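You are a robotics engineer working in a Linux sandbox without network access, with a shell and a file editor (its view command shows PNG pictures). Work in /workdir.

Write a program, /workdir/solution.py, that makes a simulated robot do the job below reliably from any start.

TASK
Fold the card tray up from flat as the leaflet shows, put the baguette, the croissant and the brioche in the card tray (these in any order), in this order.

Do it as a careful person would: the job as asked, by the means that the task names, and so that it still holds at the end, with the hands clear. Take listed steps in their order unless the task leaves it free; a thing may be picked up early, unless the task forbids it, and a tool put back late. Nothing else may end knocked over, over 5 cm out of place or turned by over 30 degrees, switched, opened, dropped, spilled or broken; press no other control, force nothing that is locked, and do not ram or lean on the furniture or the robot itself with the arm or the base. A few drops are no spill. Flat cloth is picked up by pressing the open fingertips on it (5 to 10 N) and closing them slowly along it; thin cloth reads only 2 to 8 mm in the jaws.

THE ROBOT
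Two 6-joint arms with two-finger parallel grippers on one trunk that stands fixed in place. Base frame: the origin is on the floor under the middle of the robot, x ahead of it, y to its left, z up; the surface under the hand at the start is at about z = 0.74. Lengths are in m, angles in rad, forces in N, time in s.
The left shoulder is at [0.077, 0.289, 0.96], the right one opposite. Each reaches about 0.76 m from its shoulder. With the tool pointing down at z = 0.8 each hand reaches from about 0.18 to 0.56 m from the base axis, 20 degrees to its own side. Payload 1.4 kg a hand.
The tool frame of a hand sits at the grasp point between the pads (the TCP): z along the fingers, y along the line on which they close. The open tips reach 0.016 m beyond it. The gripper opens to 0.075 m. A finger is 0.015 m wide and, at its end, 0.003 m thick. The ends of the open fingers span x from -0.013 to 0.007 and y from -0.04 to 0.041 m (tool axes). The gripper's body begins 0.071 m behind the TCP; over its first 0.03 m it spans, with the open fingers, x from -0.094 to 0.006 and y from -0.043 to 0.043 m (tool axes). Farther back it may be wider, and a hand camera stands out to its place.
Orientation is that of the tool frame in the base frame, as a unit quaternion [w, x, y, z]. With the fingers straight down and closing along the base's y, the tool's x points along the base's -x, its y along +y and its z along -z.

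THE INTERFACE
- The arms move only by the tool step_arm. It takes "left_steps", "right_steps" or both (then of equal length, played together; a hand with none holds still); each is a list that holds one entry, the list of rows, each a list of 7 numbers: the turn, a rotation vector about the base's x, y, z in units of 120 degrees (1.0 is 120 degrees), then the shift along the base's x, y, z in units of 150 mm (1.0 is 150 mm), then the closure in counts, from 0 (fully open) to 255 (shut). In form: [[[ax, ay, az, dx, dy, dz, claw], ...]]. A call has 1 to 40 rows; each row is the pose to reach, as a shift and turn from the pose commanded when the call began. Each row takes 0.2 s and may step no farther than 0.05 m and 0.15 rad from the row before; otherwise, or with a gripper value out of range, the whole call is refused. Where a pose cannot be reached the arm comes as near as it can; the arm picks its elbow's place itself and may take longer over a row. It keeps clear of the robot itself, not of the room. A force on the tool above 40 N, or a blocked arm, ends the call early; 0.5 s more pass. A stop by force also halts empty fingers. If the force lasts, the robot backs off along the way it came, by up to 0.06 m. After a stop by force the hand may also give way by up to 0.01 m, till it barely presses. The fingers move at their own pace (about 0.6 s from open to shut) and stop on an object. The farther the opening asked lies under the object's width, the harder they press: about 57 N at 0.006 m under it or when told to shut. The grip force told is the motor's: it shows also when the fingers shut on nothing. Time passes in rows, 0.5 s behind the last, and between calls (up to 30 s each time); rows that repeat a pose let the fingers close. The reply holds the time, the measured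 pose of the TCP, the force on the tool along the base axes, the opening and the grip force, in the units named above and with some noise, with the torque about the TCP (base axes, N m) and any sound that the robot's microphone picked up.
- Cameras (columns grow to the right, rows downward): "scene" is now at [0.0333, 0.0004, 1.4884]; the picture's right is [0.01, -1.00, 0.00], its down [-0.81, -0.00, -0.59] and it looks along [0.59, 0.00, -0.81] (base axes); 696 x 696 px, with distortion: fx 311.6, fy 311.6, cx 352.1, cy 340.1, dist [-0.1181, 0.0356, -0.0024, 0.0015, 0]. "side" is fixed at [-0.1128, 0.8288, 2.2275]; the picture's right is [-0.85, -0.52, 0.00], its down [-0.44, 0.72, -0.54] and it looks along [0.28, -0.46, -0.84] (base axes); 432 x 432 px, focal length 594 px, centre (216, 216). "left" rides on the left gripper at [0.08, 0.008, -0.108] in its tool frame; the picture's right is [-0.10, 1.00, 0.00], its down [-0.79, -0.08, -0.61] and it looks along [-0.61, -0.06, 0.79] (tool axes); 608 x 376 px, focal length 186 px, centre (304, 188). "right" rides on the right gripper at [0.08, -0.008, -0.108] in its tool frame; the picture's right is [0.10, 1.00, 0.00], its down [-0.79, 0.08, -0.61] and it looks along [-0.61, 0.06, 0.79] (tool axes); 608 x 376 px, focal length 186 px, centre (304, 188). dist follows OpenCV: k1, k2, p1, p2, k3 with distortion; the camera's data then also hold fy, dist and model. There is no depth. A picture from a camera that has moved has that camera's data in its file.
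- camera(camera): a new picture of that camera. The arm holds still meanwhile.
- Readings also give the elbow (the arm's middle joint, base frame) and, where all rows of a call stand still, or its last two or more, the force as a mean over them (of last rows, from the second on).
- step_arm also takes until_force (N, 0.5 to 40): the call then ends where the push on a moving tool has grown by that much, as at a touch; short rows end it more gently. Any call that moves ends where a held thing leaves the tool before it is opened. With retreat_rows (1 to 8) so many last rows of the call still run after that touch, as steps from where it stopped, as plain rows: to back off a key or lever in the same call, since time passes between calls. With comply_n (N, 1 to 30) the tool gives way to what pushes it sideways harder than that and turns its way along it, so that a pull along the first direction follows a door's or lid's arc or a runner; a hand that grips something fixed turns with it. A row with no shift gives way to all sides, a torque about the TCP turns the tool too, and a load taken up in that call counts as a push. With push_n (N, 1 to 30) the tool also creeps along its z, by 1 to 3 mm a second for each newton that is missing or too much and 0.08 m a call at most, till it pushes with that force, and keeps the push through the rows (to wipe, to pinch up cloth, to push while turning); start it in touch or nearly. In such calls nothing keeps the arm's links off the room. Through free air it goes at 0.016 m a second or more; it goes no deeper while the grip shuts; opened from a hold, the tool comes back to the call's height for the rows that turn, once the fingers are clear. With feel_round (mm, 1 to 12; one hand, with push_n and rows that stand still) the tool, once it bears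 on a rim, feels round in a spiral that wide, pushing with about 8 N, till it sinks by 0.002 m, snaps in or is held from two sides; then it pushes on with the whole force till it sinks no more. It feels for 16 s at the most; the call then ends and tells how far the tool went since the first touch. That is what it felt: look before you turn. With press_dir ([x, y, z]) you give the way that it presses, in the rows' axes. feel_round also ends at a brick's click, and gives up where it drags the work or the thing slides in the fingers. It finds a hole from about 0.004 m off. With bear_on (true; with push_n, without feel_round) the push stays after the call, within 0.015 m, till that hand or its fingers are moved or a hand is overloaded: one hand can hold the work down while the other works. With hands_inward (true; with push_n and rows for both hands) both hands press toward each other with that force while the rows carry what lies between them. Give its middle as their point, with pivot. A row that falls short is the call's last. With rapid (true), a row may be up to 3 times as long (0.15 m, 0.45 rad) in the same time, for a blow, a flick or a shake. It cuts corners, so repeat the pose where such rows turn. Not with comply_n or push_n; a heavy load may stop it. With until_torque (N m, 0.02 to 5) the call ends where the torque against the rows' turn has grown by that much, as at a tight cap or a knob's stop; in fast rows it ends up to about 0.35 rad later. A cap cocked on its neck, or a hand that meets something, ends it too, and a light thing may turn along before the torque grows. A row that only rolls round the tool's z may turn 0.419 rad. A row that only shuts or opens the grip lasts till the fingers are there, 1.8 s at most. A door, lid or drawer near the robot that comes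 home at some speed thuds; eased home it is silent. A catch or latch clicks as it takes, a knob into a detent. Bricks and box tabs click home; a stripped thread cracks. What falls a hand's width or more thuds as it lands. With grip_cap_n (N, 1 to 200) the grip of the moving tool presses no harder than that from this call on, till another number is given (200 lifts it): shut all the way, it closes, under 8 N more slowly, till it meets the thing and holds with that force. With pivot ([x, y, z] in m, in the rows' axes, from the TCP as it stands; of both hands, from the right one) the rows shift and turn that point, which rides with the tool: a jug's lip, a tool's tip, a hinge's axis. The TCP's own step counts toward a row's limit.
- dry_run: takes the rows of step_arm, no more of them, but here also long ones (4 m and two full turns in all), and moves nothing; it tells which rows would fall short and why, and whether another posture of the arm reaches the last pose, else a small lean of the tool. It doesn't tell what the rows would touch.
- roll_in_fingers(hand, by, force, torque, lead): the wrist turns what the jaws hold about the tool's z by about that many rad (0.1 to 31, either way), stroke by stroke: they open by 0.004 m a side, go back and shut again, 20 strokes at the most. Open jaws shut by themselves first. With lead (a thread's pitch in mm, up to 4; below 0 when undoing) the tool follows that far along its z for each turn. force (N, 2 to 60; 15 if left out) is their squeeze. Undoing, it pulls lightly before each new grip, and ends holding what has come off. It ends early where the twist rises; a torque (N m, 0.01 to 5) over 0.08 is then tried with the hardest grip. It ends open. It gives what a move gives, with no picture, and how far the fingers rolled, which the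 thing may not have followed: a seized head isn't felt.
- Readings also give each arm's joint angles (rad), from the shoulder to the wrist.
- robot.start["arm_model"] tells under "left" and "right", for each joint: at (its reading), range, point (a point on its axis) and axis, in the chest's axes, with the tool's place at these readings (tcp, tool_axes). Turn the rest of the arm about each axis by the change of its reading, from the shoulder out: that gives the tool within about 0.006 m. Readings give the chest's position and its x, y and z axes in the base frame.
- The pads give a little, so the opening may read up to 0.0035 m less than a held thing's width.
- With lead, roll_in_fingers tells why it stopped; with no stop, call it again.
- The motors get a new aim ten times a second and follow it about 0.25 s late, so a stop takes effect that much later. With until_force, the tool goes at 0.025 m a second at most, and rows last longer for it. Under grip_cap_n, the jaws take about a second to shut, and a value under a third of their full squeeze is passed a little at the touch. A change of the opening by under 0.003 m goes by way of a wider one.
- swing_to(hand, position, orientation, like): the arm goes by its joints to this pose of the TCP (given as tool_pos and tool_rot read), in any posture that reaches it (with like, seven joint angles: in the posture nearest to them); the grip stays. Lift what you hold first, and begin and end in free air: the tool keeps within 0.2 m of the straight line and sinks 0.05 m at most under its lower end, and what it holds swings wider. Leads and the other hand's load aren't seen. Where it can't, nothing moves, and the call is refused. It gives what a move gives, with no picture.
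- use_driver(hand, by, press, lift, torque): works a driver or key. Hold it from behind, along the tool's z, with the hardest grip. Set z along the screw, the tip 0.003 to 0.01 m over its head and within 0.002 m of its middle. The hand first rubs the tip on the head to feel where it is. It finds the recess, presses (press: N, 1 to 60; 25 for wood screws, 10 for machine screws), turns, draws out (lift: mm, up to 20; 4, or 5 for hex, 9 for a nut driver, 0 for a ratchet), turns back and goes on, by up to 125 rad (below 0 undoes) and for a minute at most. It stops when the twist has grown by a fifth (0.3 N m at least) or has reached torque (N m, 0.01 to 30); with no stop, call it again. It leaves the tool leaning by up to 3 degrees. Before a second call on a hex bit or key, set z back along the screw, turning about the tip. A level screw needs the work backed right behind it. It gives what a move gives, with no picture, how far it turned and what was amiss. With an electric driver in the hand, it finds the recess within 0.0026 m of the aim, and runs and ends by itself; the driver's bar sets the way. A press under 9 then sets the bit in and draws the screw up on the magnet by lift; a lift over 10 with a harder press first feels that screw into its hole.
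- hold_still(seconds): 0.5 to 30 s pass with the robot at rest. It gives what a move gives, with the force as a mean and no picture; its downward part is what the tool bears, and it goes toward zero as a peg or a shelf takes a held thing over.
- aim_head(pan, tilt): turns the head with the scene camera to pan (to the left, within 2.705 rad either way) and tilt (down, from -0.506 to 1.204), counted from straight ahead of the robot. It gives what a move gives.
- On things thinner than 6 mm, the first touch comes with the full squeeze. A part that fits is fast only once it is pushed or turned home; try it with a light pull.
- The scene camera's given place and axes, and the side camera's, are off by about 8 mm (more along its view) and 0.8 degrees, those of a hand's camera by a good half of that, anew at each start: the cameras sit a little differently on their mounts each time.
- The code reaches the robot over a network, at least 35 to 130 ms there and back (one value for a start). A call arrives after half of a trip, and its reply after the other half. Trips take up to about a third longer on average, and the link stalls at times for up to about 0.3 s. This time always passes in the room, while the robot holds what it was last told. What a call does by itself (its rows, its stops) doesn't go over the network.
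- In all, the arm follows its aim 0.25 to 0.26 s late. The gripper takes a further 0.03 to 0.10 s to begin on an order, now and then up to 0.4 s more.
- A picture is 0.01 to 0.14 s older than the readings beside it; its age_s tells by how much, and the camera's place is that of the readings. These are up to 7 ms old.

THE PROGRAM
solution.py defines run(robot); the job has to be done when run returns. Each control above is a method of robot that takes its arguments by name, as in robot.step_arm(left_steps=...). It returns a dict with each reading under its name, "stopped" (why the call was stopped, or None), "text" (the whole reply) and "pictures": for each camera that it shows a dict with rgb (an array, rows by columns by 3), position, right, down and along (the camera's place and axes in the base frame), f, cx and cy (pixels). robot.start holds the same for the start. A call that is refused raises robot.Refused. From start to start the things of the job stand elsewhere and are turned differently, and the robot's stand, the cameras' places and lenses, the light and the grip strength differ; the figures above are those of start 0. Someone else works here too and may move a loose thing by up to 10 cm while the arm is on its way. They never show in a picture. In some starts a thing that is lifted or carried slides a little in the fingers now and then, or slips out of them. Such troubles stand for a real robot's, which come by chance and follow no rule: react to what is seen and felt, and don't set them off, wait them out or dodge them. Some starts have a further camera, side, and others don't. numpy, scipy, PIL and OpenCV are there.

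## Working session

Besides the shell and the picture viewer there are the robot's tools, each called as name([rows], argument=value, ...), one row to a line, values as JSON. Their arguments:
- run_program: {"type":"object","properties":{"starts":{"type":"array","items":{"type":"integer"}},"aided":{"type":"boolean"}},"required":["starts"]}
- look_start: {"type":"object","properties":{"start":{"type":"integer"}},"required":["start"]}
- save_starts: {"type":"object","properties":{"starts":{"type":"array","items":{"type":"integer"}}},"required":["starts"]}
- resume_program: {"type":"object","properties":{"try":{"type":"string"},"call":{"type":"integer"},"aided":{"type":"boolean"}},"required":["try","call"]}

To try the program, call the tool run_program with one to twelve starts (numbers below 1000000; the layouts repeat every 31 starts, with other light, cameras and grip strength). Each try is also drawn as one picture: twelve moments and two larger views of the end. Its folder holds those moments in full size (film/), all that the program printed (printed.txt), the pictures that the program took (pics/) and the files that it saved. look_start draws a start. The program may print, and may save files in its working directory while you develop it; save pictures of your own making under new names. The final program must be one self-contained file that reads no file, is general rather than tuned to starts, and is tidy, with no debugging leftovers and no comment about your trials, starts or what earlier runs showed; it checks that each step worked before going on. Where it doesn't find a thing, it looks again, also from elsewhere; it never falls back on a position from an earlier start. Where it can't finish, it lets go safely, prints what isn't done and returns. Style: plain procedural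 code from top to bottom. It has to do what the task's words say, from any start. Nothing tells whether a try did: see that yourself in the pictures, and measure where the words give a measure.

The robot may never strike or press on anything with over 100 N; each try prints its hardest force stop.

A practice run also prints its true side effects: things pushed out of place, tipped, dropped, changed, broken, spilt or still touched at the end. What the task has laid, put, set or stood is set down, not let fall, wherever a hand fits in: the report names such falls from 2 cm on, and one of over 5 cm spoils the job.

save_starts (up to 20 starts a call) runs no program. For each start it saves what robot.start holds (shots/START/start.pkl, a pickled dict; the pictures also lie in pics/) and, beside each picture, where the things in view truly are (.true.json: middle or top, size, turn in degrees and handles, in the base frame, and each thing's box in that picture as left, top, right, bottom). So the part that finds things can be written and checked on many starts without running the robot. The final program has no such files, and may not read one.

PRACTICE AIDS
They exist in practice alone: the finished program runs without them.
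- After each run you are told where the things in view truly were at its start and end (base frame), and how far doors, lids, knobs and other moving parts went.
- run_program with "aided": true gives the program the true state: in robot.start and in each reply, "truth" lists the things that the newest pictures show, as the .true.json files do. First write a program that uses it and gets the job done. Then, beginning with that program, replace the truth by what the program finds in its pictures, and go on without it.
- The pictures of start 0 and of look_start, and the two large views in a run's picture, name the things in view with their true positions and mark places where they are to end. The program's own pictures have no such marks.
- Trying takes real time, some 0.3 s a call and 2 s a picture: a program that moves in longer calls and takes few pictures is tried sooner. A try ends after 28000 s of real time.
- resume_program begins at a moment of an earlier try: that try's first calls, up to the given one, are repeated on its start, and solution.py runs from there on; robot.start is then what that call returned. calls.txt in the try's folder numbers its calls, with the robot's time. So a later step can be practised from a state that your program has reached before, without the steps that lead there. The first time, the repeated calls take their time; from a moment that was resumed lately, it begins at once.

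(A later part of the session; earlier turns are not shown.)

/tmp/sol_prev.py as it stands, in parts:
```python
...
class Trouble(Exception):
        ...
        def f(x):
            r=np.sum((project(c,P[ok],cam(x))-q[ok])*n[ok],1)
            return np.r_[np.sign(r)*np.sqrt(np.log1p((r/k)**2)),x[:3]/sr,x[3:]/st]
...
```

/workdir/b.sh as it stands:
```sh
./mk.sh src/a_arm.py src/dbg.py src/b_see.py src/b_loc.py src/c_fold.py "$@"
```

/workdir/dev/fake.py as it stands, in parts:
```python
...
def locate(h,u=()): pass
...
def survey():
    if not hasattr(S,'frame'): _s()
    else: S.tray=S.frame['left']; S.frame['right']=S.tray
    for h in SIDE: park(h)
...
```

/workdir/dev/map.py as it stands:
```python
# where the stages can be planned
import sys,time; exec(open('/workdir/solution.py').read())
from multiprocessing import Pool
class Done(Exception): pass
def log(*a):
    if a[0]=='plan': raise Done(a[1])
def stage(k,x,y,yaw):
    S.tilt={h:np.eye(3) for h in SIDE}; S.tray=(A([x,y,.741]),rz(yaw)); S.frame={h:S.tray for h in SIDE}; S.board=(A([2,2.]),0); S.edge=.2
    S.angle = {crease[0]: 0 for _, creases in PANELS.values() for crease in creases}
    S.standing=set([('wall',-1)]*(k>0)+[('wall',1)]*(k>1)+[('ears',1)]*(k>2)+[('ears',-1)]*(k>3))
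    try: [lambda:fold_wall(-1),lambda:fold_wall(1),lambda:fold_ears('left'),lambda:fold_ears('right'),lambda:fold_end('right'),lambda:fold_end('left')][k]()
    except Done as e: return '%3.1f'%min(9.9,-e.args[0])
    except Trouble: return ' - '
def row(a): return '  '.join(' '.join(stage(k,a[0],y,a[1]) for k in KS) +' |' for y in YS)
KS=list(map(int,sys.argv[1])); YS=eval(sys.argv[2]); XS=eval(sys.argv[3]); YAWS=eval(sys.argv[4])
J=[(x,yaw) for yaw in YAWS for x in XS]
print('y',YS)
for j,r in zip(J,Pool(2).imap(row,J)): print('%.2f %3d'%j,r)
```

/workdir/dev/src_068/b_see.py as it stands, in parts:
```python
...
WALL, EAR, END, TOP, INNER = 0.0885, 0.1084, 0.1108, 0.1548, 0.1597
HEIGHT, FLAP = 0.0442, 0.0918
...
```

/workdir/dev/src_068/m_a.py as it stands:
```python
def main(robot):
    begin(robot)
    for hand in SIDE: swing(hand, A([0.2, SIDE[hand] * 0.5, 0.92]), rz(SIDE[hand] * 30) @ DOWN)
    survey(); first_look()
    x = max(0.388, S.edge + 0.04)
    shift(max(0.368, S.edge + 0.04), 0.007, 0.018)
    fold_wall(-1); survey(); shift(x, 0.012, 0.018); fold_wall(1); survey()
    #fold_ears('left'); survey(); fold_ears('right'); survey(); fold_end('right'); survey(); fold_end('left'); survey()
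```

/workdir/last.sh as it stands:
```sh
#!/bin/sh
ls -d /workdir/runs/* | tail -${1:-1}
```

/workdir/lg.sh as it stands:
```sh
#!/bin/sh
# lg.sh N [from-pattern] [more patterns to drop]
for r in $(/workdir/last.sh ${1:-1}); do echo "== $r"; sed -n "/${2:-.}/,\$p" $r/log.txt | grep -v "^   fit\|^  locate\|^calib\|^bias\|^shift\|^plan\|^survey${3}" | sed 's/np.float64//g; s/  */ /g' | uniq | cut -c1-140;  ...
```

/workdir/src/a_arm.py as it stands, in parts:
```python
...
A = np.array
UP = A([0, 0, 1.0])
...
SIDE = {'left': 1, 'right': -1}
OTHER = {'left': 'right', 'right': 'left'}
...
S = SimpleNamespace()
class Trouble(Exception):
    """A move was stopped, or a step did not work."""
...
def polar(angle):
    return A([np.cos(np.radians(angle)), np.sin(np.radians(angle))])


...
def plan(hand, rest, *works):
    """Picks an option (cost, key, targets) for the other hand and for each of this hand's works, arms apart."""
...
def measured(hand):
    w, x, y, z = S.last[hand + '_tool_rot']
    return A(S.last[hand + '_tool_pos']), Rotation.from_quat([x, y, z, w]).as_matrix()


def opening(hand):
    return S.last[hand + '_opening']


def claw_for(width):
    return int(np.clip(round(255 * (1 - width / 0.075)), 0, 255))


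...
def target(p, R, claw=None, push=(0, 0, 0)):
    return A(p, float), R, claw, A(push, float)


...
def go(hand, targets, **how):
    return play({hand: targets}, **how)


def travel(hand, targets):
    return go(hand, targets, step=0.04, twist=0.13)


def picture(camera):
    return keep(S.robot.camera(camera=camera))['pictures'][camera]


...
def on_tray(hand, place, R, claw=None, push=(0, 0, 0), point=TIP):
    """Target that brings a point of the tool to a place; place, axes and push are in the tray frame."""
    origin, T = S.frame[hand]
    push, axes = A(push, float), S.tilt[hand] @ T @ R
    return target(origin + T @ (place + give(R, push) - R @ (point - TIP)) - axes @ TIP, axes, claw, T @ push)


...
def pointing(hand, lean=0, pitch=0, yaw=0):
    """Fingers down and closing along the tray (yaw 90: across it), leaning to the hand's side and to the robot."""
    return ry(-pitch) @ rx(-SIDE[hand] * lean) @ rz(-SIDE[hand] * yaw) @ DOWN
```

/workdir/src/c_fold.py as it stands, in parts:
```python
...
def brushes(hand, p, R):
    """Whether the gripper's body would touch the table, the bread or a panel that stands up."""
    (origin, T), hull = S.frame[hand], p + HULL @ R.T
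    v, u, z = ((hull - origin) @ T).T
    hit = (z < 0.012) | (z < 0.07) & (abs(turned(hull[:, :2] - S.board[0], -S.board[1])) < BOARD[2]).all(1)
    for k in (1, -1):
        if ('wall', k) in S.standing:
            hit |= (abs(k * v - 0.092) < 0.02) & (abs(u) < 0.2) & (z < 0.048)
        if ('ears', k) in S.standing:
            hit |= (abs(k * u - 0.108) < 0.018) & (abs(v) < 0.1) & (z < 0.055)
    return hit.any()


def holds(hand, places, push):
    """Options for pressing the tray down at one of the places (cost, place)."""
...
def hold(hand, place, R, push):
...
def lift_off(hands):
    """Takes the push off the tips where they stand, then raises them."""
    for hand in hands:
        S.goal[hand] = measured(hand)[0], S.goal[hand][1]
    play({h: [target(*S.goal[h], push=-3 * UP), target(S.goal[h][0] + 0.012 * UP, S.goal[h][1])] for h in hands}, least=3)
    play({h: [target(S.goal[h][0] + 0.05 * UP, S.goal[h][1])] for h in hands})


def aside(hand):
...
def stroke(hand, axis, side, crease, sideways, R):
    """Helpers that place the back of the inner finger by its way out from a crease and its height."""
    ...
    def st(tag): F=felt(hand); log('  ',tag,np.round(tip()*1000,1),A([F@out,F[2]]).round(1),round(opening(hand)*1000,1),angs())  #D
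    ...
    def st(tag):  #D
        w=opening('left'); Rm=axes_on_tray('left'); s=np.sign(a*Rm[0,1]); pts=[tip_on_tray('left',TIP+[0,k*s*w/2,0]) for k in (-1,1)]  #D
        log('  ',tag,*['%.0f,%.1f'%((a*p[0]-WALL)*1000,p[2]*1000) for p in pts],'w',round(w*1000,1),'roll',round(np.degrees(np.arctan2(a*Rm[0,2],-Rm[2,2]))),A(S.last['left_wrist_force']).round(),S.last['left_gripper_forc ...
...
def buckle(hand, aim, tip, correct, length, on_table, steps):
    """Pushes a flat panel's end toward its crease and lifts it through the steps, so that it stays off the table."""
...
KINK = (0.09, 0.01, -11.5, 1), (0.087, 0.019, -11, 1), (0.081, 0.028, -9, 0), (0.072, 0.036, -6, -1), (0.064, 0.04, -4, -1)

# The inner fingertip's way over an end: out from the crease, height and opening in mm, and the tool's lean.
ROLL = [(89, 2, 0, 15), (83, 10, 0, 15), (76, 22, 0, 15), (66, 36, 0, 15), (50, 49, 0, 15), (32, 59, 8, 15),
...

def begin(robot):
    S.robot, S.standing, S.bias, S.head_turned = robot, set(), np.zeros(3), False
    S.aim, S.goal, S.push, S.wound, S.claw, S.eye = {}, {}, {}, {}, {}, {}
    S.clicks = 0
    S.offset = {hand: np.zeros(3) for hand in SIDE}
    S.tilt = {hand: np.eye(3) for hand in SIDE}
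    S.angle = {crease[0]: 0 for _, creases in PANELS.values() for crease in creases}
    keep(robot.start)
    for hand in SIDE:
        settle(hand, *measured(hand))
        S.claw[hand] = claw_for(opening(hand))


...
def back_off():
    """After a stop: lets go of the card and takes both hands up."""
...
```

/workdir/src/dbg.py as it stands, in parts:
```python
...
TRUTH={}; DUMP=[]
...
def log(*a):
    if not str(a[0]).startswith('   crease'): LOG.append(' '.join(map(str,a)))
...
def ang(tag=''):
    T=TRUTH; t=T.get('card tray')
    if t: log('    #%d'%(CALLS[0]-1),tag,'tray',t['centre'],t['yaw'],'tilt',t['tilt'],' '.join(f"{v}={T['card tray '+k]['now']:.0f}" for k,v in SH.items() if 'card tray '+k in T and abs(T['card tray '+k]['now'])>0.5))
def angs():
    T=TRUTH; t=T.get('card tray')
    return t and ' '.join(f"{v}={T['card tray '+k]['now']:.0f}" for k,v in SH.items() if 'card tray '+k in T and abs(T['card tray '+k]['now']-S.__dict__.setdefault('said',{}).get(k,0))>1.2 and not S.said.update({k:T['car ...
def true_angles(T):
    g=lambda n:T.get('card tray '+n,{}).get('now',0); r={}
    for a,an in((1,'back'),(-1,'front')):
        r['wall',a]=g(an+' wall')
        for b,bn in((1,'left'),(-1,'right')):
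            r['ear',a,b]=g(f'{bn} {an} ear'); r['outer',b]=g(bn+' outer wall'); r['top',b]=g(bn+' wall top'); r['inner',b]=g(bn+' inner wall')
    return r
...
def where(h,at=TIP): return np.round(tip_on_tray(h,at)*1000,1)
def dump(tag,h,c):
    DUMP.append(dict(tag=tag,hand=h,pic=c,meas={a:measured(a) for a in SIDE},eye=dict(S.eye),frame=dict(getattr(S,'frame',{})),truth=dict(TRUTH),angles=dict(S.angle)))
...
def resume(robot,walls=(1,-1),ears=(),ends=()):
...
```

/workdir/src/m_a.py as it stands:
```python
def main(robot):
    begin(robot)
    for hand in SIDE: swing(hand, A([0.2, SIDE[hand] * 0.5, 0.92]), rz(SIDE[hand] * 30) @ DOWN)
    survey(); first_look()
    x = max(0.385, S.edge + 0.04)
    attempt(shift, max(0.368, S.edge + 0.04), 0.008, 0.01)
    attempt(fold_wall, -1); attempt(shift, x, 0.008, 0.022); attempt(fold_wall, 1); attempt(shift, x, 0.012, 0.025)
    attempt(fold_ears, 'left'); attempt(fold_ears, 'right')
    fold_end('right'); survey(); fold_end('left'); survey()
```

```bash
cd /workdir; grep -l "[RL]t=[5-9][0-9]" runs/*/log.txt runs/*/printed.txt | tr '\n' ' '; echo; for r in $(grep -l "[RL]t=[5-9][0-9]" runs/*/log.txt | tail -4); do echo == $r; grep -B14 -A5 -m1 "[RL]t=[5-9][0-9]" $r | sed 's/np.float64//g; s/  */ /g; s/[RL][FB]e=[-0-9]* *//g; s/ [FB]=[0-9]*//g' | cut -c1-110; done
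```

```text
runs/045_start1/log.txt runs/047_start1/log.txt runs/048_start1/log.txt runs/050_start1/log.txt runs/051_start1/log.txt runs/052_start1/log.txt runs/053_start1/log.txt runs/054_start1/log.txt runs/055_start1/log.txt runs/056_start1/log.txt 
== runs/053_start1/log.txt
 push [87.7 0.4] [-5.7 -3.7] 0.0 
 rise [38.7 44.5] [ 0.2 -1.2] 0.0 
 free [113.2 7.5] [-0.1 -1.8] 0.0 
 meet [90.4 0.3] [-4.2 -3.9] 0.0 
 push [88.1 0.7] [-7.2 -4.1] 0.0 
 rise [63.5 44. ] [-3.8 -1.9] 0.0 Rt=42 Ri=24
 free [111.6 7.5] [ 0.1 -1.4] 0.0 Rt=18 Ri=7
 (89, 2) [81.8 6.2] [-0.9 -0. ] 0.0 
 (83, 10) [81.6 8.9] [-0.5 0.1] 0.0 
 (76, 22) [78.7 16.7] [-0.4 0.9] 0.0 Ro=2 Rt=23 Ri=10
 (66, 36) [67.8 33.7] [-0.7 1. ] 0.0 Ro=8 Rt=33 Ri=16
 (50, 49) [51.5 46.4] [-0.9 0.5] 0.0 Ro=14 Rt=44 Ri=21
 (32, 59) [33.9 61.3] [-1.3 -0.1] 7.8 Ro=32 Rt=46 Ri=20
 (11, 62) [ 9.4 69.9] [-1.2 -1.3] 19.7 Ro=54 Rt=48
 (-7, 58) [-11. 63.] [-1.8 -2.6] 31.8 Ro=64 Rt=63 Ri=21
 (-20, 51) [-23.2 55.3] [-1.7 -3.7] 43.7 Ro=72 Rt=75
 (-26, 42) [-29.3 45.2] [-1. -4.6] 54.7 Ro=76 Rt=88
 (-29, 31) [-30.4 44. ] [-2.4 -8.6] 54.7 Rt=86 Ri=23
 (-27, 23) [-32.8 36.6] [ -0.7 -10.7] 54.9 Ro=83 Rt=79 Ri=38
 0.04 [-35.3 37.8] [ 0.6 -12.3] 40.1 Ro=87 Ri=34
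== runs/054_start1/log.txt
 down [105.9 -2.8] [ 0.2 -4.7] 0.0 
 meet [87.8 0.3] [-3.2 -3.2] 0.0 
 push [88. 0.3] [-5.7 -3.8] 0.0 
 rise [38.8 44.5] [ 0.2 -1.3] 0.0 
 free [112.2 7.5] [-0.1 -1.9] 0.0 
 meet [91.4 0.1] [-4.4 -4.4] 0.0 
 push [88. 0.2] [-6.3 -4.2] 0.0 
 rise [64.4 44.4] [-4.1 -2.4] 0.0 Ro=2 Rt=42 Ri=22
 free [111.8 7.1] [ 0.1 -1.3] 0.0 Ro=0 Rt=17 Ri=6
 (89, 2) [84.2 5.6] [-0.7 -0.9] 0.0 
 (83, 10) [82.5 9.7] [-0.8 -0.7] 0.0 
 (76, 22) [79.6 17.1] [-1.2 0.3] 0.0 Rt=24 Ri=10
 (66, 36) [69.3 33.8] [-1.6 0.4] 0.0 Ro=6 Rt=33 Ri=14
 (50, 49) [50.2 48.2] [-1.4 0.5] 0.0 Ro=13 Rt=48 Ri=20
 (32, 59) [31.6 63. ] [-1.5 -0.5] 7.8 Ro=32 Rt=52 Ri=18
 (11, 62) [10. 67.2] [-1.6 -1.8] 19.7 Ro=46 Rt=59
 (-7, 58) [-8.9 61.4] [-1.8 -2.6] 31.6 Ro=57 Rt=73
 (-20, 51) [-22.9 55. ] [-2.2 -3.4] 43.7 Ro=67 Rt=81
 (-26, 42) [-30.2 46.4] [-1.6 -4.8] 54.7 Ro=72 Rt=90
 (-29, 31) [-31.1 45. ] [-2.8 -9. ] 54.7 Rt=88 Ri=21
== runs/055_start1/log.txt
 #3 resumed tray [0.389, 0.107, 0.741] -91.0 tilt 0 Ro=47 Rt=19 Ri=72 Lo=89 Lt=79 Li=100
calib left [-0.003 0.0005 -0.0005]
 fit 236 280 0.049 [-3.6 -1.9 -2.4] [ 1.8 13.3 -8. ] [-8. 1. 2. -2. 6.]
 locate left [0.3869 0.0938 0.749 ] [3.6 1.8 2.4]
2 [ -3.1 107.5 41.5] Ro=47 Rt=19 Ri=72 Lo=89 Lt=79 Li=100
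5 [ -1.1 109.2 38. ] 
== runs/056_start1/log.txt
 #3 resumed tray [0.389, 0.107, 0.741] -91.0 tilt 0 Ro=47 Rt=19 Ri=72 Lo=89 Lt=79 Li=100
calib left [-0.0024 0.0004 0.0004]
 fit 226 254 0.01 [-0.6 -1.1 -2.6] [-1.2 -2.4 -2.1] [ 4. -0. -4. -1. 0. 1.]
 locate left [0.3902 0.1094 0.7431] [0.6 1.1 2.6]
2 [ -1.7 107.5 42.9] Ro=47 Rt=19 Ri=72 Lo=89 Lt=84 Li=95
5 [ -1.1 108.4 43. ] Lt=88 Li=91
```

```bash
cd /workdir; python3 - <<'EOF'
p='src/c_fold.py'; s=open(p).read()
a=s.index("# The inner fingertip's way"); b=s.index("def begin(robot)")
s=s[:a]+'''# The inner fingertip's way over an end: out from the crease, height and opening in mm.
ROLL = [(89, 2, 0), (83, 10, 0), (76, 22, 0), (66, 36, 0), (50, 49, 0), (32, 59, 8), (11, 62, 20), (-7, 58, 32), (-20, 52, 44), (-28, 46, 50)]

# From there on the outer finger backs the outer wall: the inner tip's height and the opening in mm, and the tool's lean.
TUCK = [(44, 37, 18), (38, 35, 12), (32, 32, 6), (27, 27, 0), (23, 22, -5)]


def roll_flap(hand, aim, tip, pitch, path):
    """Rolls the flap up and over the ears, pushing the harder the farther the tip stays behind."""
    push = A([-2.0, 0])
    for d, z, width in A(path) / 1000:
        go(hand, [aim(d, z, *push, width, pointing(hand, 18, pitch))], least=2)
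        S.st((round(d * 1000), round(z * 1000)))  #D
        push = np.clip(push + ([d, z] - tip()) * [100, 200], -4.5, 4.5)
    down = min(push[1], -2)
    for z, width, lean in A(TUCK) * [0.001, 0.001, 1]:
        for _ in range(5):
            go(hand, [aim(-0.0013 - width * polar(lean)[0], z, -5, down, width, pointing(hand, lean, pitch))], least=2)
            S.st((round(z * 1000), round(down)))  #D
            behind = tip()[1] - z
            down = np.clip(down - 300 * np.clip(behind, -0.02, 0.008), -16, -2)
            if behind < 0.005:
                break
        else:
            raise Trouble('an inner wall does not go down')


def pinch_end(hand, aim, pitch):
    """Squeezes the inner wall against the outer one and strokes it down into the slots."""
    R = pointing(hand, -5, pitch)
    p, axes, _, _ = aim(-0.008, 0.02, 0, 0, 0.007, R)
    go(hand, [target(p, axes, 255, -4 * UP)], least=6, grip_cap_n=30)
    S.st('shut')  #D
    if opening(hand) > 0.01:
        raise Trouble('an inner wall does not go down')
    p, axes = measured(hand)[0], aim(0, 0)[1]
    go(hand, [target(p, axes, 255, -3 * UP)], least=3, grip_cap_n=10)
    S.st('eased')  #D
    go(hand, [target(p - 0.005 * UP, axes, 255, -16 * UP)], least=4)
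    S.st('pressed')  #D
    p = measured(hand)[0]
    go(hand, [target(p, axes, 255, -3 * UP)], least=3)
    go(hand, [target(p, axes, claw_for(0.025))], least=3, grip_cap_n=50)
    S.st('open')  #D
    go(hand, [target(p + 0.07 * UP, axes)])
    S.st('up')  #D


def press_ridge(hand):
    """Presses on the top of an end, which clicks its tabs home."""
    R, ridge = pointing(hand, 0, 0, 90), A([0, SIDE[hand] * 0.1085, 0.045])
    travel(hand, [on_tray(hand, ridge + 0.05 * UP, R, 60)])
    go(hand, [on_tray(hand, ridge + 0.005 * UP, R)], least=4)
    go(hand, [on_tray(hand, ridge, R, push=-14 * UP)], ramp=2)
    log('ridge', where(hand), angs())  #D
    lift_off([hand])


def fold_end(hand):
    b = SIDE[hand]
    work = []
    for pitch in (0, 10, 20, 30):
        aim = stroke(hand, 1, b, END, 0.005, pointing(hand, 0, pitch))[0]
        work.append((pitch / 40, pitch, [aim(0.11, 0.05), aim(0, 0.06, -3, 0, 0.03, pointing(hand, 18, pitch)),
                     aim(-0.036, 0.04, -5, -5, 0.036, pointing(hand, 15, pitch)), aim(-0.023, 0.023, -5, -5, 0.022, pointing(hand, -5, pitch))]))
    grip, pitch = plan(hand, holds(OTHER[hand], [(abs(u - 0.04) * 8, (0, -b * u)) for u in (0.02, 0.04, 0.06)], (0, b * 4, -18)), work)
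    aim, tip, correct = stroke(hand, 1, b, END, 0.005, pointing(hand, 0, pitch))
    aside(hand)
    hold(OTHER[hand], *grip)
    travel(hand, [aim(0.1, 0.11), aim(0.1, 0.05)])
    locate(hand)
    S.clicks = 0
    buckle(hand, aim, tip, correct, FLAP, True, KINK)
    dump('flap',hand,picture(hand))  #D
    go(hand, [aim(FLAP + 0.018, z, axes=pointing(hand, 18, pitch)) for z in (0.055, 0.003)])
    roll_flap(hand, aim, tip, pitch, ROLL)
    pinch_end(hand, aim, pitch)
    dump('flap',hand,picture(hand))  #D
    aside(hand)
    lift_off([OTHER[hand]])
    if S.clicks < 2:
        aside(OTHER[hand])
        press_ridge(hand)
    log('CLICKS', S.clicks); ang()  #D
    if S.clicks < 2:
        raise Trouble('the tabs of an end have not clicked home')
    S.angle.update({(name, b): 90 for name in ('outer', 'top', 'inner')})


'''+s[b:]
s=s.replace("hit |= (abs(k * u - 0.108)","hit |= (abs(k * u - 0.108)")
open(p,'w').write(s)
EOF
cat > src/m_w.py <<'EOF'
def main(robot):
    resume(robot,ears=(1,-1))
    for hand in ('right','left'):
        try: fold_end(hand)
        except Trouble as e:
            log('TROUBLE',e); back_off(); picture('scene'); ang()
            b=SIDE[hand]; T=true_angles(TRUTH); S.angle.update({(n,b):T[n,b] for n in ('outer','top','inner')})
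        survey()
EOF
./b.sh src/m_w.py; sed -n '1,3p' runs/071_start20/calls.txt; grep -n "camera" runs/071_start20/calls.txt | tail -14
```

```text
1 1.9 s swing_to
2 3.4 s swing_to
3 3.5 s camera
187:187 344.8 s camera
190:190 351.5 s camera
196:196 357.4 s camera
202:202 365.4 s camera
210:210 380.8 s camera
220:220 405.9 s camera
223:223 412.6 s camera
228:228 418.8 s camera
234:234 427.9 s camera
243:243 443.7 s camera
271:271 479.9 s camera
283:283 503.4 s camera
288:288 509.5 s camera
294:294 517.8 s camera
```

resume_program(try="071_start20", call=223, aided=true)

```text
start 20: the program ran to its end; ended at 492 s after 66 calls; force stops 0; side effects: none; picture: runs/072_start20/film.png
truly, at the start (base frame, m): card tray middle [0.389, 0.123, 0.741], turned -83.0 degrees; baguette middle [0.581, -0.311, 0.77], turned 173.0 degrees; card tray inside top [0.393, 0.123, 0.742], turned -83.0 degrees; croissant middle [0.407, -0.291, 0.771], turned 173.0 degrees; brioche middle [0.499, -0.271, 0.78], turned 173.0 degrees; card tray front wall middle [0.279, 0.109, 0.741], turned to 0.0 degrees (shut 90.0, open 0.0); card tray right front ear middle [0.3, -0.038, 0.741], turned to 0.0 degrees (shut 90.0, open 0.0); wooden bread board middle [0.494, -0.301, 0.746], turned 173.0 degrees; card tray right outer wall middle [0.406, -0.009, 0.741], turned to 0.0 degrees (shut 90.0, open 0.0); card tray right wall top middle [0.409, -0.033, 0.741], turned to 0.0 degrees (shut 90.0, open 0.0); card tray right inner wall middle [0.412, -0.057, 0.741], turned to 0.0 degrees (shut 90.0, open 0.0); card tray left front ear middle [0.262, 0.256, 0.741], turned to 0.0 degrees (shut 90.0, open 0.0); card tray left outer wall middle [0.372, 0.255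, 0.741], turned to 0.0 degrees (shut 90.0, open 0.0); card tray left wall top middle [0.369, 0.279, 0.741], turned to 0.0 degrees (shut 90.0, open 0.0); card tray back wall middle [0.499, 0.137, 0.741], turned to 0.0 degrees (shut 90.0, open 0.0); card tray right back ear middle [0.516, -0.01, 0.741], turned to 0.0 degrees (shut 90.0, open 0.0)
truly, at the end (base frame, m): card tray middle [0.396, 0.14, 0.741], turned -91.0 degrees; baguette middle [0.581, -0.311, 0.77], turned 173.0 degrees; card tray inside top [0.4, 0.14, 0.742], turned -91.0 degrees; croissant middle [0.407, -0.291, 0.771], turned 173.0 degrees; brioche middle [0.499, -0.271, 0.78], turned 173.0 degrees; card tray left inner wall middle [0.399, 0.321, 0.741], turned to 0.4 degrees (shut 90.0, open 0.0); card tray left front ear middle [0.346, 0.252, 0.766], turned to 85.5 degrees (shut 90.0, open 0.0); card tray left wall top middle [0.399, 0.297, 0.741], turned to 0.3 degrees (shut 90.0, open 0.0); card tray left outer wall middle [0.398, 0.273, 0.741], turned to 0.0 degrees (shut 90.0, open 0.0); card tray left back ear middle [0.45, 0.253, 0.766], turned to 82.6 degrees (shut 90.0, open 0.0); wooden bread board middle [0.494, -0.301, 0.746], turned 173.0 degrees; card tray front wall middle [0.305, 0.141, 0.763], turned to 82.9 degrees (shut 90.0, open 0.0)
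truly, parts that move: card tray front wall turns from 90 (shut) to 0 (open) degrees: 0 at the start, 0 to 91.6 on the way, 82.9 at the end; card tray right front ear turns from 90 (shut) to 0 (open) degrees: 0 at the start, -0.9 to 158.7 on the way, 83.3 at the end; card tray right outer wall turns from 90 (shut) to 0 (open) degrees: 0 at the start, 0 to 94.5 on the way, 53.3 at the end; card tray right wall top turns from 90 (shut) to 0 (open) degrees: 0 at the start, 0 to 21.7 on the way, 8.2 at the end; card tray right inner wall turns from 90 (shut) to 0 (open) degrees: 0 at the start, 0 to 84.4 on the way, 42.9 at the end; card tray left front ear turns from 90 (shut) to 0 (open) degrees: 0 at the start, 0 to 168.5 on the way, 85.5 at the end; card tray left outer wall turns from 90 (shut) to 0 (open) degrees: 0 at the start, 0 to 0 on the way, 0 at the end; card tray left wall top turns from 90 (shut) to 0 (open) degrees: 0 at the start, -0.2 to 0.4 on the way, 0.3 at the end
```

```bash
cd /workdir; ./lg.sh 1
```

```text
== /workdir/runs/072_start20
walls 82 84
 #4 tray [0.394, 0.11, 0.741] -92.0 tilt 0 F=82 LFe=86 LBe=83
 #11 resumed tray [0.394, 0.11, 0.741] -92.0 tilt 0 F=82 B=83 RFe=81 RBe=82 LFe=86 LBe=83
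hold [-1.3 59.6 7.3] [-3.1, 6.0, 23.9]
 down [106.3 -0.5] [-0.1 -5.4] 0.0 F=82 B=83 RFe=81 RBe=82 LFe=86 LBe=83
 meet [90.4 -0.1] [-4.1 -4. ] 0.0 
 push [90.8 0. ] [-6.7 -4.6] 0.0 
 lift [90.1 4.9] [-10.8 2.3] 0.0 Rt=3 Ri=3
 rise [53.3 44.3] [-1.9 -1.8] 0.0 Rt=19 Ri=65
 free [99.8 77.5] [0.3 3. ] 0.0 Rt=5 Ri=30
 (89, 2) [81.6 6.1] [-0.4 -0.8] 0.0 
 (83, 10) [80.4 8.2] [0.2 1.2] 0.0 
 (76, 22) [76. 17.1] [-0. 1.5] 0.0 Ro=4 Rt=7 Ri=34
 (66, 36) [65.1 32.6] [0.3 2.1] 0.0 Ro=10 Rt=10 Ri=42
 (50, 49) [50.7 45.3] [-0.1 1.9] 0.0 Ro=17 Rt=13 Ri=51
 (32, 59) [34.2 57. ] [-1. 0.1] 7.9 Ro=33 Rt=15 Ri=55
 (11, 62) [10.2 69.4] [-1. -0.7] 19.8 Ro=53
 (-7, 58) [-9.6 66. ] [-1.6 -2.2] 31.7 F=80 RFe=84 RBe=85 Ro=64 Rt=16 Ri=62
 (-20, 52) [-22. 56.] [-1.4 -2.8] 43.6 RFe=86 Ro=70 Rt=18 Ri=78
 (-28, 46) [-29.2 50.1] [-1.3 -3.6] 49.7 RFe=87 RBe=87 Ro=76 Ri=84
 (44, -2) [-38.9 48.4] [-3.7 -4.1] 37.1 F=82 RFe=111 RBe=111 Ro=93 Rt=12 Ri=77
 (38, -4) [-38.7 46.7] [-4.1 -7.5] 35.3 RFe=122 RBe=123 Ro=94 Rt=14
 (38, -6) [-38.7 46.4] [ -5.2 -10.8] 35.3 
 (38, -8) [-38.6 46.4] [ -5.6 -13. ] 35.3 Rt=15 Ri=76
 (38, -11) [-38.3 46. ] [ -5.5 -15. ] 35.3 
 (38, -13) [-38.1 45.7] [ -5.6 -17.3] 35.3 Rt=17 Ri=74
TROUBLE an inner wall does not go down
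 #55 tray [0.396, 0.14, 0.741] -91.0 tilt 0 F=83 B=83 RFe=83 RBe=83 LFe=86 LBe=83 Ro=53 Rt=8 Ri=43
walls 41 85
 #58 tray [0.396, 0.14, 0.741] -91.0 tilt 0 F=83 B=83 RFe=83 RBe=83 LFe=86 LBe=83 Ro=53 Rt=8 Ri=43
TROUBLE the two hands cannot both reach the tray
 #61 tray [0.396, 0.14, 0.741] -91.0 tilt 0 F=83 B=83 RFe=83 RBe=83 LFe=86 LBe=83 Ro=53 Rt=8 Ri=43
walls 40 85
 #64 tray [0.396, 0.14, 0.741] -91.0 tilt 0 F=83 B=83 RFe=83 RBe=83 LFe=86 LBe=83 Ro=53 Rt=8 Ri=43
```

```bash
cd /workdir; python3 - <<'EOF'
p='src/c_fold.py'; s=open(p).read()
a=s.index("# The inner fingertip's way"); b=s.index("def pinch_end")
s=s[:a]+'''# The inner fingertip's way up and over an end, then down inside: out from the crease, height and opening in mm, and lean.
ROLL = [(89, 2, 0, 15), (83, 10, 0, 15), (76, 22, 0, 15), (66, 36, 0, 15), (50, 49, 0, 15), (32, 59, 8, 15), (11, 62, 20, 15),
        (-7, 58, 32, 15), (-20, 51, 44, 15)]
TUCK = [(-28, 42, 55, 15), (-30, 33, 55, 13), (-28, 27, 46, 7), (-25, 23, 33, 0)]


def roll_flap(hand, aim, tip, pitch, path):
    """Rolls the flap up and over the ears, pushing the harder the farther the tip stays behind."""
    push = A([-2.0, 0])
    for k, (d, z, width, lean) in enumerate(A(path + TUCK) * [0.001, 0.001, 0.001, 1]):
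        for _ in range(6):
            go(hand, [aim(d, z, *push, width, pointing(hand, lean, pitch))], least=2)
            S.st((round(d * 1000), round(z * 1000), round(push[0], 1), round(push[1], 1)))  #D
            miss = [d, z] - tip()
            push = np.clip(push + np.clip(miss * [100, 250], -2.5, 4), [-4.5, -4.5 if k < len(path) else -15], 4.5)
            if k < len(path) or miss[1] > -0.005:
                break
        else:
            raise Trouble('an inner wall does not go down')


'''+s[b:]
s=s.replace("pointing(hand, 18, pitch)","pointing(hand, 15, pitch)").replace("aim(-0.036, 0.04, -5, -5, 0.036, pointing","aim(-0.03, 0.035, 0, -8, 0.055, pointing").replace("aim(-0.023, 0.023, -5, -5, 0.022,","aim(-0.008, 0.02, 0, -5, 0.007,")
s=s.replace("[(abs(u - 0.04) * 8, (0, -b * u)) for u in (0.02, 0.04, 0.06)], (0, b * 4, -18))","[(abs(u - 0.03) * 8, (0, -b * u)) for u in (0.01, 0.03, 0.05)], (0, b * 4, -18))")
open(p,'w').write(s)
EOF
./b.sh src/m_w.py; grep plan runs/07[12]*/log.txt
```

```text
runs/071_start20/log.txt:plan 0.22 [ 0.    -0.03   0.001] [25.  0.  0.]
runs/071_start20/log.txt:plan 0.3 [0.    0.03  0.001] [-25.   0.   0.]
runs/071_start20/log.txt:plan 0.21 [0.    0.04  0.001] [-25.   0.   0.]
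runs/071_start20/log.txt:plan 0.21 [ 0.    -0.04   0.001] [25.  0.  0.]
runs/072_start20/log.txt:plan 1.35 [0.    0.06  0.001] [-15. -30.  -4.]
```

```bash
cd /workdir; sed -i 's/aim(-0.008, 0.02, 0, -5, 0.007, pointing(hand, -5, pitch))/aim(-0.008, 0.02, 0, -3, 0.007)/; s/    R = pointing(hand, -5, pitch)/    R = pointing(hand, 0, pitch)/' src/c_fold.py; ./b.sh src/m_a.py; python3 dev/map.py 45 "(0.11,0.14,0.17,0.2)" "(0.385,0.405)" "(0,)"; ./b.sh src/m_w.py
```

```text
y (0.11, 0.14, 0.17, 0.2)multiprocessing.pool.RemoteTraceback: 
"""
Traceback (most recent call last):
  File "/workdir/dev/map.py", line 14, in row
    def row(a): return '  '.join(' '.join(stage(k,a[0],y,a[1]) for k in KS) +' |' for y in YS)
                       ~~~~~~~~~^^^^^^^^^^^^^^^^^^^^^^^^^^^^^^^^^^^^^^^^^^^^^^^^^^^^^^^^^^^^^^
  File "/workdir/dev/map.py", line 14, in <genexpr>
    def row(a): return '  '.join(' '.join(stage(k,a[0],y,a[1]) for k in KS) +' |' for y in YS)
                                 ~~~~~~~~^^^^^^^^^^^^^^^^^^^^^^^^^^^^^^^^^^
  File "/workdir/dev/map.py", line 14, in <genexpr>
    def row(a): return '  '.join(' '.join(stage(k,a[0],y,a[1]) for k in KS) +' |' for y in YS)
                                          ~~~~~^^^^^^^^^^^^^^^
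  File "/workdir/dev/map.py", line 11, in stage
    try: [lambda:fold_wall(-1),lambda:fold_wall(1),lambda:fold_ears('left'),lambda:fold_ears('right'),lambda:fold_end('right'),lambda:fold_end('left')][k]()
         ~~~~~~~~~~~~~~~~~~~~~~~~~~~~~~~~~~~~~~~~~~~~~~~~~~~~~~~~~~~~~~~~~~~~~~~~~~~~~~~~~~~~~~~~~~~~~~~~~~~~~~~~~~~~~~~~~~~~~~~~~~~~~~~~~~~~~~~~~~~~~~~~~^^
  File "/workdir/dev/map.py", line 11, in <lambda>
    try: [lambda:fold_wall(-1),lambda:fold_wall(1),lambda:fold_ears('left'),lambda:fold_ears('right'),lambda:fold_end('right'),lambda:fold_end('left')][k]()
                                                                                                             ~~~~~~~~^^^^^^^^^
  File "<string>", line 1108, in fold_end
  File "<string>", line 194, in plan
  File "<string>", line 170, in passes
TypeError: row() takes 1 positional argument but 4 were given
"""

The above exception was the direct cause of the following exception:

Traceback (most recent call last):
  File "/workdir/dev/map.py", line 18, in <module>
    for j,r in zip(J,Pool(2).imap(row,J)): print('%.2f %3d'%j,r)
               ~~~^^^^^^^^^^^^^^^^^^^^^^^
TypeError: row() takes 1 positional argument but 4 were given
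```

resume_program(try="071_start20", call=223, aided=true)

```text
start 20: the program ran to its end; ended at 593 s after 130 calls; force stops 0; side effects: none; picture: runs/073_start20/film.png
truly, at the start (base frame, m): card tray middle [0.389, 0.123, 0.741], turned -83.0 degrees; baguette middle [0.581, -0.311, 0.77], turned 173.0 degrees; card tray inside top [0.393, 0.123, 0.742], turned -83.0 degrees; croissant middle [0.407, -0.291, 0.771], turned 173.0 degrees; brioche middle [0.499, -0.271, 0.78], turned 173.0 degrees; card tray front wall middle [0.279, 0.109, 0.741], turned to 0.0 degrees (shut 90.0, open 0.0); card tray right front ear middle [0.3, -0.038, 0.741], turned to 0.0 degrees (shut 90.0, open 0.0); wooden bread board middle [0.494, -0.301, 0.746], turned 173.0 degrees; card tray right outer wall middle [0.406, -0.009, 0.741], turned to 0.0 degrees (shut 90.0, open 0.0); card tray right wall top middle [0.409, -0.033, 0.741], turned to 0.0 degrees (shut 90.0, open 0.0); card tray right inner wall middle [0.412, -0.057, 0.741], turned to 0.0 degrees (shut 90.0, open 0.0); card tray left front ear middle [0.262, 0.256, 0.741], turned to 0.0 degrees (shut 90.0, open 0.0); card tray left outer wall middle [0.372, 0.255, 0.741], turned to 0.0 degrees (shut 90.0, open 0.0); card tray left wall top middle [0.369, 0.279, 0.741], turned to 0.0 degrees (shut 90.0, open 0.0); card tray back wall middle [0.499, 0.137, 0.741], turned to 0.0 degrees (shut 90.0, open 0.0); card tray right back ear middle [0.516, -0.01, 0.741], turned to 0.0 degrees (shut 90.0, open 0.0)
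truly, at the end (base frame, m): card tray middle [0.39, 0.102, 0.741], turned -92.0 degrees; baguette middle [0.581, -0.311, 0.77], turned 173.0 degrees; card tray inside top [0.394, 0.102, 0.742], turned -92.0 degrees; croissant middle [0.407, -0.291, 0.771], turned 173.0 degrees; brioche middle [0.499, -0.271, 0.78], turned 173.0 degrees; card tray left front ear middle [0.343, 0.212, 0.765], turned to 89.6 degrees (shut 90.0, open 0.0); card tray left wall top middle [0.394, 0.211, 0.785], turned to 88.6 degrees (shut 90.0, open 0.0); card tray left outer wall middle [0.394, 0.213, 0.763], turned to 89.3 degrees (shut 90.0, open 0.0); card tray left inner wall middle [0.393, 0.208, 0.764], turned to 90.5 degrees (shut 90.0, open 0.0); wooden bread board middle [0.494, -0.301, 0.746], turned 173.0 degrees; card tray left back ear middle [0.443, 0.209, 0.764], turned to 89.7 degrees (shut 90.0, open 0.0); card tray front wall middle [0.3, 0.105, 0.763], turned to 85.3 degrees (shut 90.0, open 0.0)
truly, parts that move: card tray front wall turns from 90 (shut) to 0 (open) degrees: 0 at the start, 0 to 85.3 on the way, 85.3 at the end; card tray right front ear turns from 90 (shut) to 0 (open) degrees: 0 at the start, 0 to 89.8 on the way, 70.9 at the end; card tray right outer wall turns from 90 (shut) to 0 (open) degrees: 0 at the start, 0 to 90.1 on the way, 17.2 at the end; card tray right wall top turns from 90 (shut) to 0 (open) degrees: 0 at the start, -1.8 to 19.3 on the way, 5.5 at the end; card tray right inner wall turns from 90 (shut) to 0 (open) degrees: 0 at the start, 0 to 85.1 on the way, 30.9 at the end; card tray left front ear turns from 90 (shut) to 0 (open) degrees: 0 at the start, 0 to 105.9 on the way, 89.6 at the end; card tray left outer wall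 turns from 90 (shut) to 0 (open) degrees: 0 at the start, 0 to 92.7 on the way, 89.3 at the end; card tray left wall top turns from 90 (shut) to 0 (open) degrees: 0 at the start, 0 to 88.6 on the way, 88.6 at the end
```

```bash
cd /workdir; ./lg.sh 1 | sed 's/ [FB]=[0-9]*//g'; grep ^plan $(./last.sh)/log.txt
```

```text
== /workdir/runs/073_start20
walls 82 84
 #4 tray [0.394, 0.11, 0.741] -92.0 tilt 0 LFe=86 LBe=83
 #11 resumed tray [0.394, 0.11, 0.741] -92.0 tilt 0 RFe=81 RBe=82 LFe=86 LBe=83
hold [-1.4 51.9 1.1] [0.6, 3.6, 17.5]
 down [105.9 -0.4] [-0.1 -5.7] 0.0 RFe=81 RBe=82 LFe=86 LBe=83
 meet [90.2 -0.6] [-4.1 -4. ] 0.0 
 push [90.6 -0.2] [-6.8 -4.4] 0.0 
 lift [89.7 6.1] [-10.8 2. ] 0.0 Rt=4 Ri=4
 rise [52. 44.5] [-1.5 -1.8] 0.0 Ro=2 Rt=19 Ri=64
 free [99.5 77.6] [0.1 2.7] 0.0 Rt=6 Ri=30
 (89, 2, (-2.0), (0.0)) [81.2 6. ] [-0.3 -0.7] 0.0 
 (83, 10, (-1.2), (-1.0)) [80.5 9.1] [-0.3 0.2] 0.0 
 (76, 22, (-1.0), (-0.8)) [76.3 16.9] [0.1 1.7] 0.0 Ro=3 Rt=8 Ri=34
 (66, 36, (-1.0), (0.5)) [65.7 31.7] [0.1 2. ] 0.0 Ro=10 Rt=11 Ri=42
 (50, 49, (-1.0), (1.6)) [49.6 44.7] [-0.3 0.2] 0.0 Ro=18 Rt=14 Ri=51
 (32, 59, (-0.9), (2.7)) [33.4 59.2] [-0.9 0.3] 7.9 Ro=35 Ri=53
 (11, 62, (-1.1), (2.6)) [ 9.2 72.1] [-1. -1.] 19.8 Ro=53
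 (-7, 58, (-0.9), (0.1)) [-7.7 64.1] [-1.7 -3. ] 31.7 RFe=83 RBe=84 Ro=57 Rt=18 Ri=70
 (-20, 51, (-0.8), (-1.4)) [-20. 53.7] [-1.7 -3.6] 43.6 RFe=85 RBe=85 Ro=64 Ri=85
 (-28, 42, (-0.8), (-2.1)) [-17.9 36. ] [-2.5 -3.2] 54.7 RFe=81 RBe=82 Ro=36 Rt=6 Ri=41
 (-30, 33, (-1.8), (-0.6)) [-27.1 35.4] [-1.7 -2.2] 54.7 Ro=48
 (-28, 27, (-2.1), (-1.2)) [-28.6 30.9] [-1.2 -2.8] 46.1 RFe=84 RBe=85 Ro=63
 (-25, 23, (-2.1), (-2.2)) [-28.4 22.6] [-0.6 -1.7] 33.1 RFe=88 RBe=88 Ro=81
 shut [-3.2 20. ] [-0.4 -2.5] 3.2 RFe=90 RBe=90 Ro=90 Rt=-2 Ri=9
 eased [-3.6 20. ] [-0.3 -1.5] 3.6 
 pressed [-2.4 14.7] [ -0.6 -16.4] 4.0 Rt=-0
 open [-10.4 11.5] [-0.2 -1.3] 24.8 RFe=86 RBe=86 Ro=70 Rt=4 Ri=24
 up [-10.4 78.8] [0. 3.] 24.8 Ro=66 Rt=5 Ri=30
ridge [ -17.1 -115.2 9.8] RFe=78 RBe=81 Ro=35 Ri=31
CLICKS 0
 #64 tray [0.39, 0.101, 0.741] -92.0 tilt 0 RFe=71 RBe=81 LFe=85 LBe=83 Ro=19 Rt=6 Ri=31
TROUBLE the tabs of an end have not clicked home
 #67 tray [0.39, 0.101, 0.741] -92.0 tilt 0 RFe=71 RBe=81 LFe=85 LBe=83 Ro=19 Rt=6 Ri=31
walls 80 83
 #70 tray [0.39, 0.101, 0.741] -92.0 tilt 0 RFe=71 RBe=81 LFe=85 LBe=82 Ro=19 Rt=6 Ri=31
hold [ -2. -32.3 0.8] [2.9, -2.5, 18.3]
 down [106.7 -0.9] [ 0.3 -5.4] 0.0 RFe=71 Ro=19
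 meet [93.3 -0.5] [-5.3 -2.1] 0.0 
 push [89.1 -0.6] [-7.9 -3.3] 0.0 
 lift [89.1 4.6] [-10.7 2.4] 0.0 Lt=3 Li=4
 rise [63. 40.4] [-4.1 1.2] 0.0 Lt=22 Li=45
 free [99.5 79.3] [0. 2.3] 0.0 Lt=6 Li=18
 (89, 2, (-2.0), (0.0)) [84. 0.9] [-1.2 0.9] 0.0 
 (83, 10, (-1.5), (0.3)) [80. 9.1] [-1.2 0.9] 0.0 Lt=10 Li=24
 (76, 22, (-1.2), (0.5)) [73.5 20.9] [-0.8 2.3] 0.0 Lo=6 Lt=12 Li=29
 (66, 36, (-1.0), (0.8)) [64.9 34.4] [-0.8 2.8] 0.0 Lo=13 Lt=15 Li=33
 (50, 49, (-0.8), (1.2)) [49.4 48.2] [-0.9 2.6] 0.0 Lo=24 Lt=18 Li=37
 (32, 59, (-0.8), (1.4)) [34.9 59.1] [-0.8 1.1] 7.9 Lo=38
 (11, 62, (-1.1), (1.4)) [11.7 64. ] [-2. -0.1] 19.8 LBe=84 Lo=61
 (-7, 58, (-1.2), (0.9)) [-11.4 63.6] [-1.4 -3. ] 31.7 LFe=89 LBe=89 Lo=85 Lt=15 Li=32
 (-20, 51, (-0.7), (-0.5)) [-23.2 55.6] [-0.8 -5.1] 43.6 LFe=92 LBe=93 Lo=91 Lt=24 Li=46
 (-28, 42, (-0.4), (-1.7)) [-29. 48.3] [-1.3 -7.4] 54.7 LFe=106 LBe=108 Lo=93 Lt=35 Li=53
 (-28, 42, (-0.3), (-3.3)) [-28.5 47.3] [-1. -8.4] 54.7 Lt=38
 (-28, 42, (-0.2), (-4.6)) [-28.6 47. ] [-0.8 -8. ] 54.7 
 (-30, 33, (-0.2), (-5.8)) [-28.9 45.7] [ -2.5 -17.8] 54.7 Lt=41
 (-30, 33, (-0.3), (-8.3)) [-29. 44.4] [ -2.5 -19.5] 54.7 Lt=44
 (-30, 33, (-0.4), (-10.8)) [-28.7 43.1] [ -2.5 -21. ] 54.7 Ro=17 Lt=49
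 (-30, 33, (-0.5), (-13.3)) [-29.4 13.1] [ 1.1 -3.8] 54.7 LFe=89 LBe=90 Lo=88 Lt=78 Li=71
 (-28, 27, (-0.6), (-9.3)) [-30.2 13.3] [ 1. -2.3] 46.1 Li=69
 (-25, 23, (-0.4), (-5.9)) [-30.9 16.8] [ 1.4 -1.9] 33.1 Lt=75 Li=68
 shut [-6.3 15. ] [ 0.5 -3. ] 5.8 Lo=90 Lt=72 Li=108
 eased [-8.5 15.2] [-0.2 -1.2] 6.1 
 pressed [-6.1 5.9] [ 0.6 -14.5] 6.5 Lt=80 Li=101
 open [-15.3 2.4] [0.1 0.7] 25.2 
 up [-15.2 73.2] [-0.1 2.9] 25.2 
 NOTE heard: click, click
ridge [ -1.8 109.3 45.8] Lt=89 Li=90
CLICKS 2
 #123 tray [0.39, 0.102, 0.741] -92.0 tilt 0 RFe=71 RBe=81 LFe=90 LBe=90 Ro=17 Rt=6 Ri=31 Lo=89 Lt=89 Li=90
walls 86 89
 #126 tray [0.39, 0.102, 0.741] -92.0 tilt 0 RFe=71 RBe=81 LFe=90 LBe=90 Ro=17 Rt=6 Ri=31 Lo=89 Lt=89 Li=90
plan 0.21 [0.    0.05  0.001] [-25.   0.   0.]
plan 0.26 [ 0.    -0.03   0.001] [25.  0.  0.]
```

```bash
cd /workdir; grep -A12 "(-7, 58" runs/073_start20/log.txt | tail -13 | sed 's/np.float64//g; s/  */ /g' | cut -c1-130; python3 - <<'EOF'
from PIL import Image
import glob
fs=sorted(glob.glob('/workdir/runs/073_start20/pics/*.png')); print([f.split('/')[-1] for f in fs][-16:])
EOF
```

```text
 (-7, 58, (-1.2), (0.9)) [-11.4 63.6] [-1.4 -3. ] 31.7 LFe=89 LBe=89 Lo=85 Lt=15 Li=32
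 (-20, 51, (-0.7), (-0.5)) [-23.2 55.6] [-0.8 -5.1] 43.6 LFe=92 LBe=93 Lo=91 Lt=24 Li=46
 (-28, 42, (-0.4), (-1.7)) [-29. 48.3] [-1.3 -7.4] 54.7 LFe=106 LBe=108 Lo=93 Lt=35 Li=53
 (-28, 42, (-0.3), (-3.3)) [-28.5 47.3] [-1. -8.4] 54.7 F=82 Lt=38
 (-28, 42, (-0.2), (-4.6)) [-28.6 47. ] [-0.8 -8. ] 54.7 
 (-30, 33, (-0.2), (-5.8)) [-28.9 45.7] [ -2.5 -17.8] 54.7 Lt=41
 (-30, 33, (-0.3), (-8.3)) [-29. 44.4] [ -2.5 -19.5] 54.7 F=84 B=84 Lt=44
 (-30, 33, (-0.4), (-10.8)) [-28.7 43.1] [ -2.5 -21. ] 54.7 F=85 B=86 Ro=17 Lt=49
 (-30, 33, (-0.5), (-13.3)) [-29.4 13.1] [ 1.1 -3.8] 54.7 B=88 LFe=89 LBe=90 Lo=88 Lt=78 Li=71
 (-28, 27, (-0.6), (-9.3)) [-30.2 13.3] [ 1. -2.3] 46.1 Li=69
 (-25, 23, (-0.4), (-5.9)) [-30.9 16.8] [ 1.4 -1.9] 33.1 Lt=75 Li=68
 shut [-6.3 15. ] [ 0.5 -3. ] 5.8 Lo=90 Lt=72 Li=108
 eased [-8.5 15.2] [-0.2 -1.2] 6.1 
['274_left.png', '276_left.png', '278_left.png', '283_left.png', '290_right.png', '293_right.png', '295_right.png', '304_right.png', '326_right.png', '339_scene.png', '342_scene.png', '347_right.png', '353_left.png', '363_left.png', '390_left.png', '402_scene.png']
```

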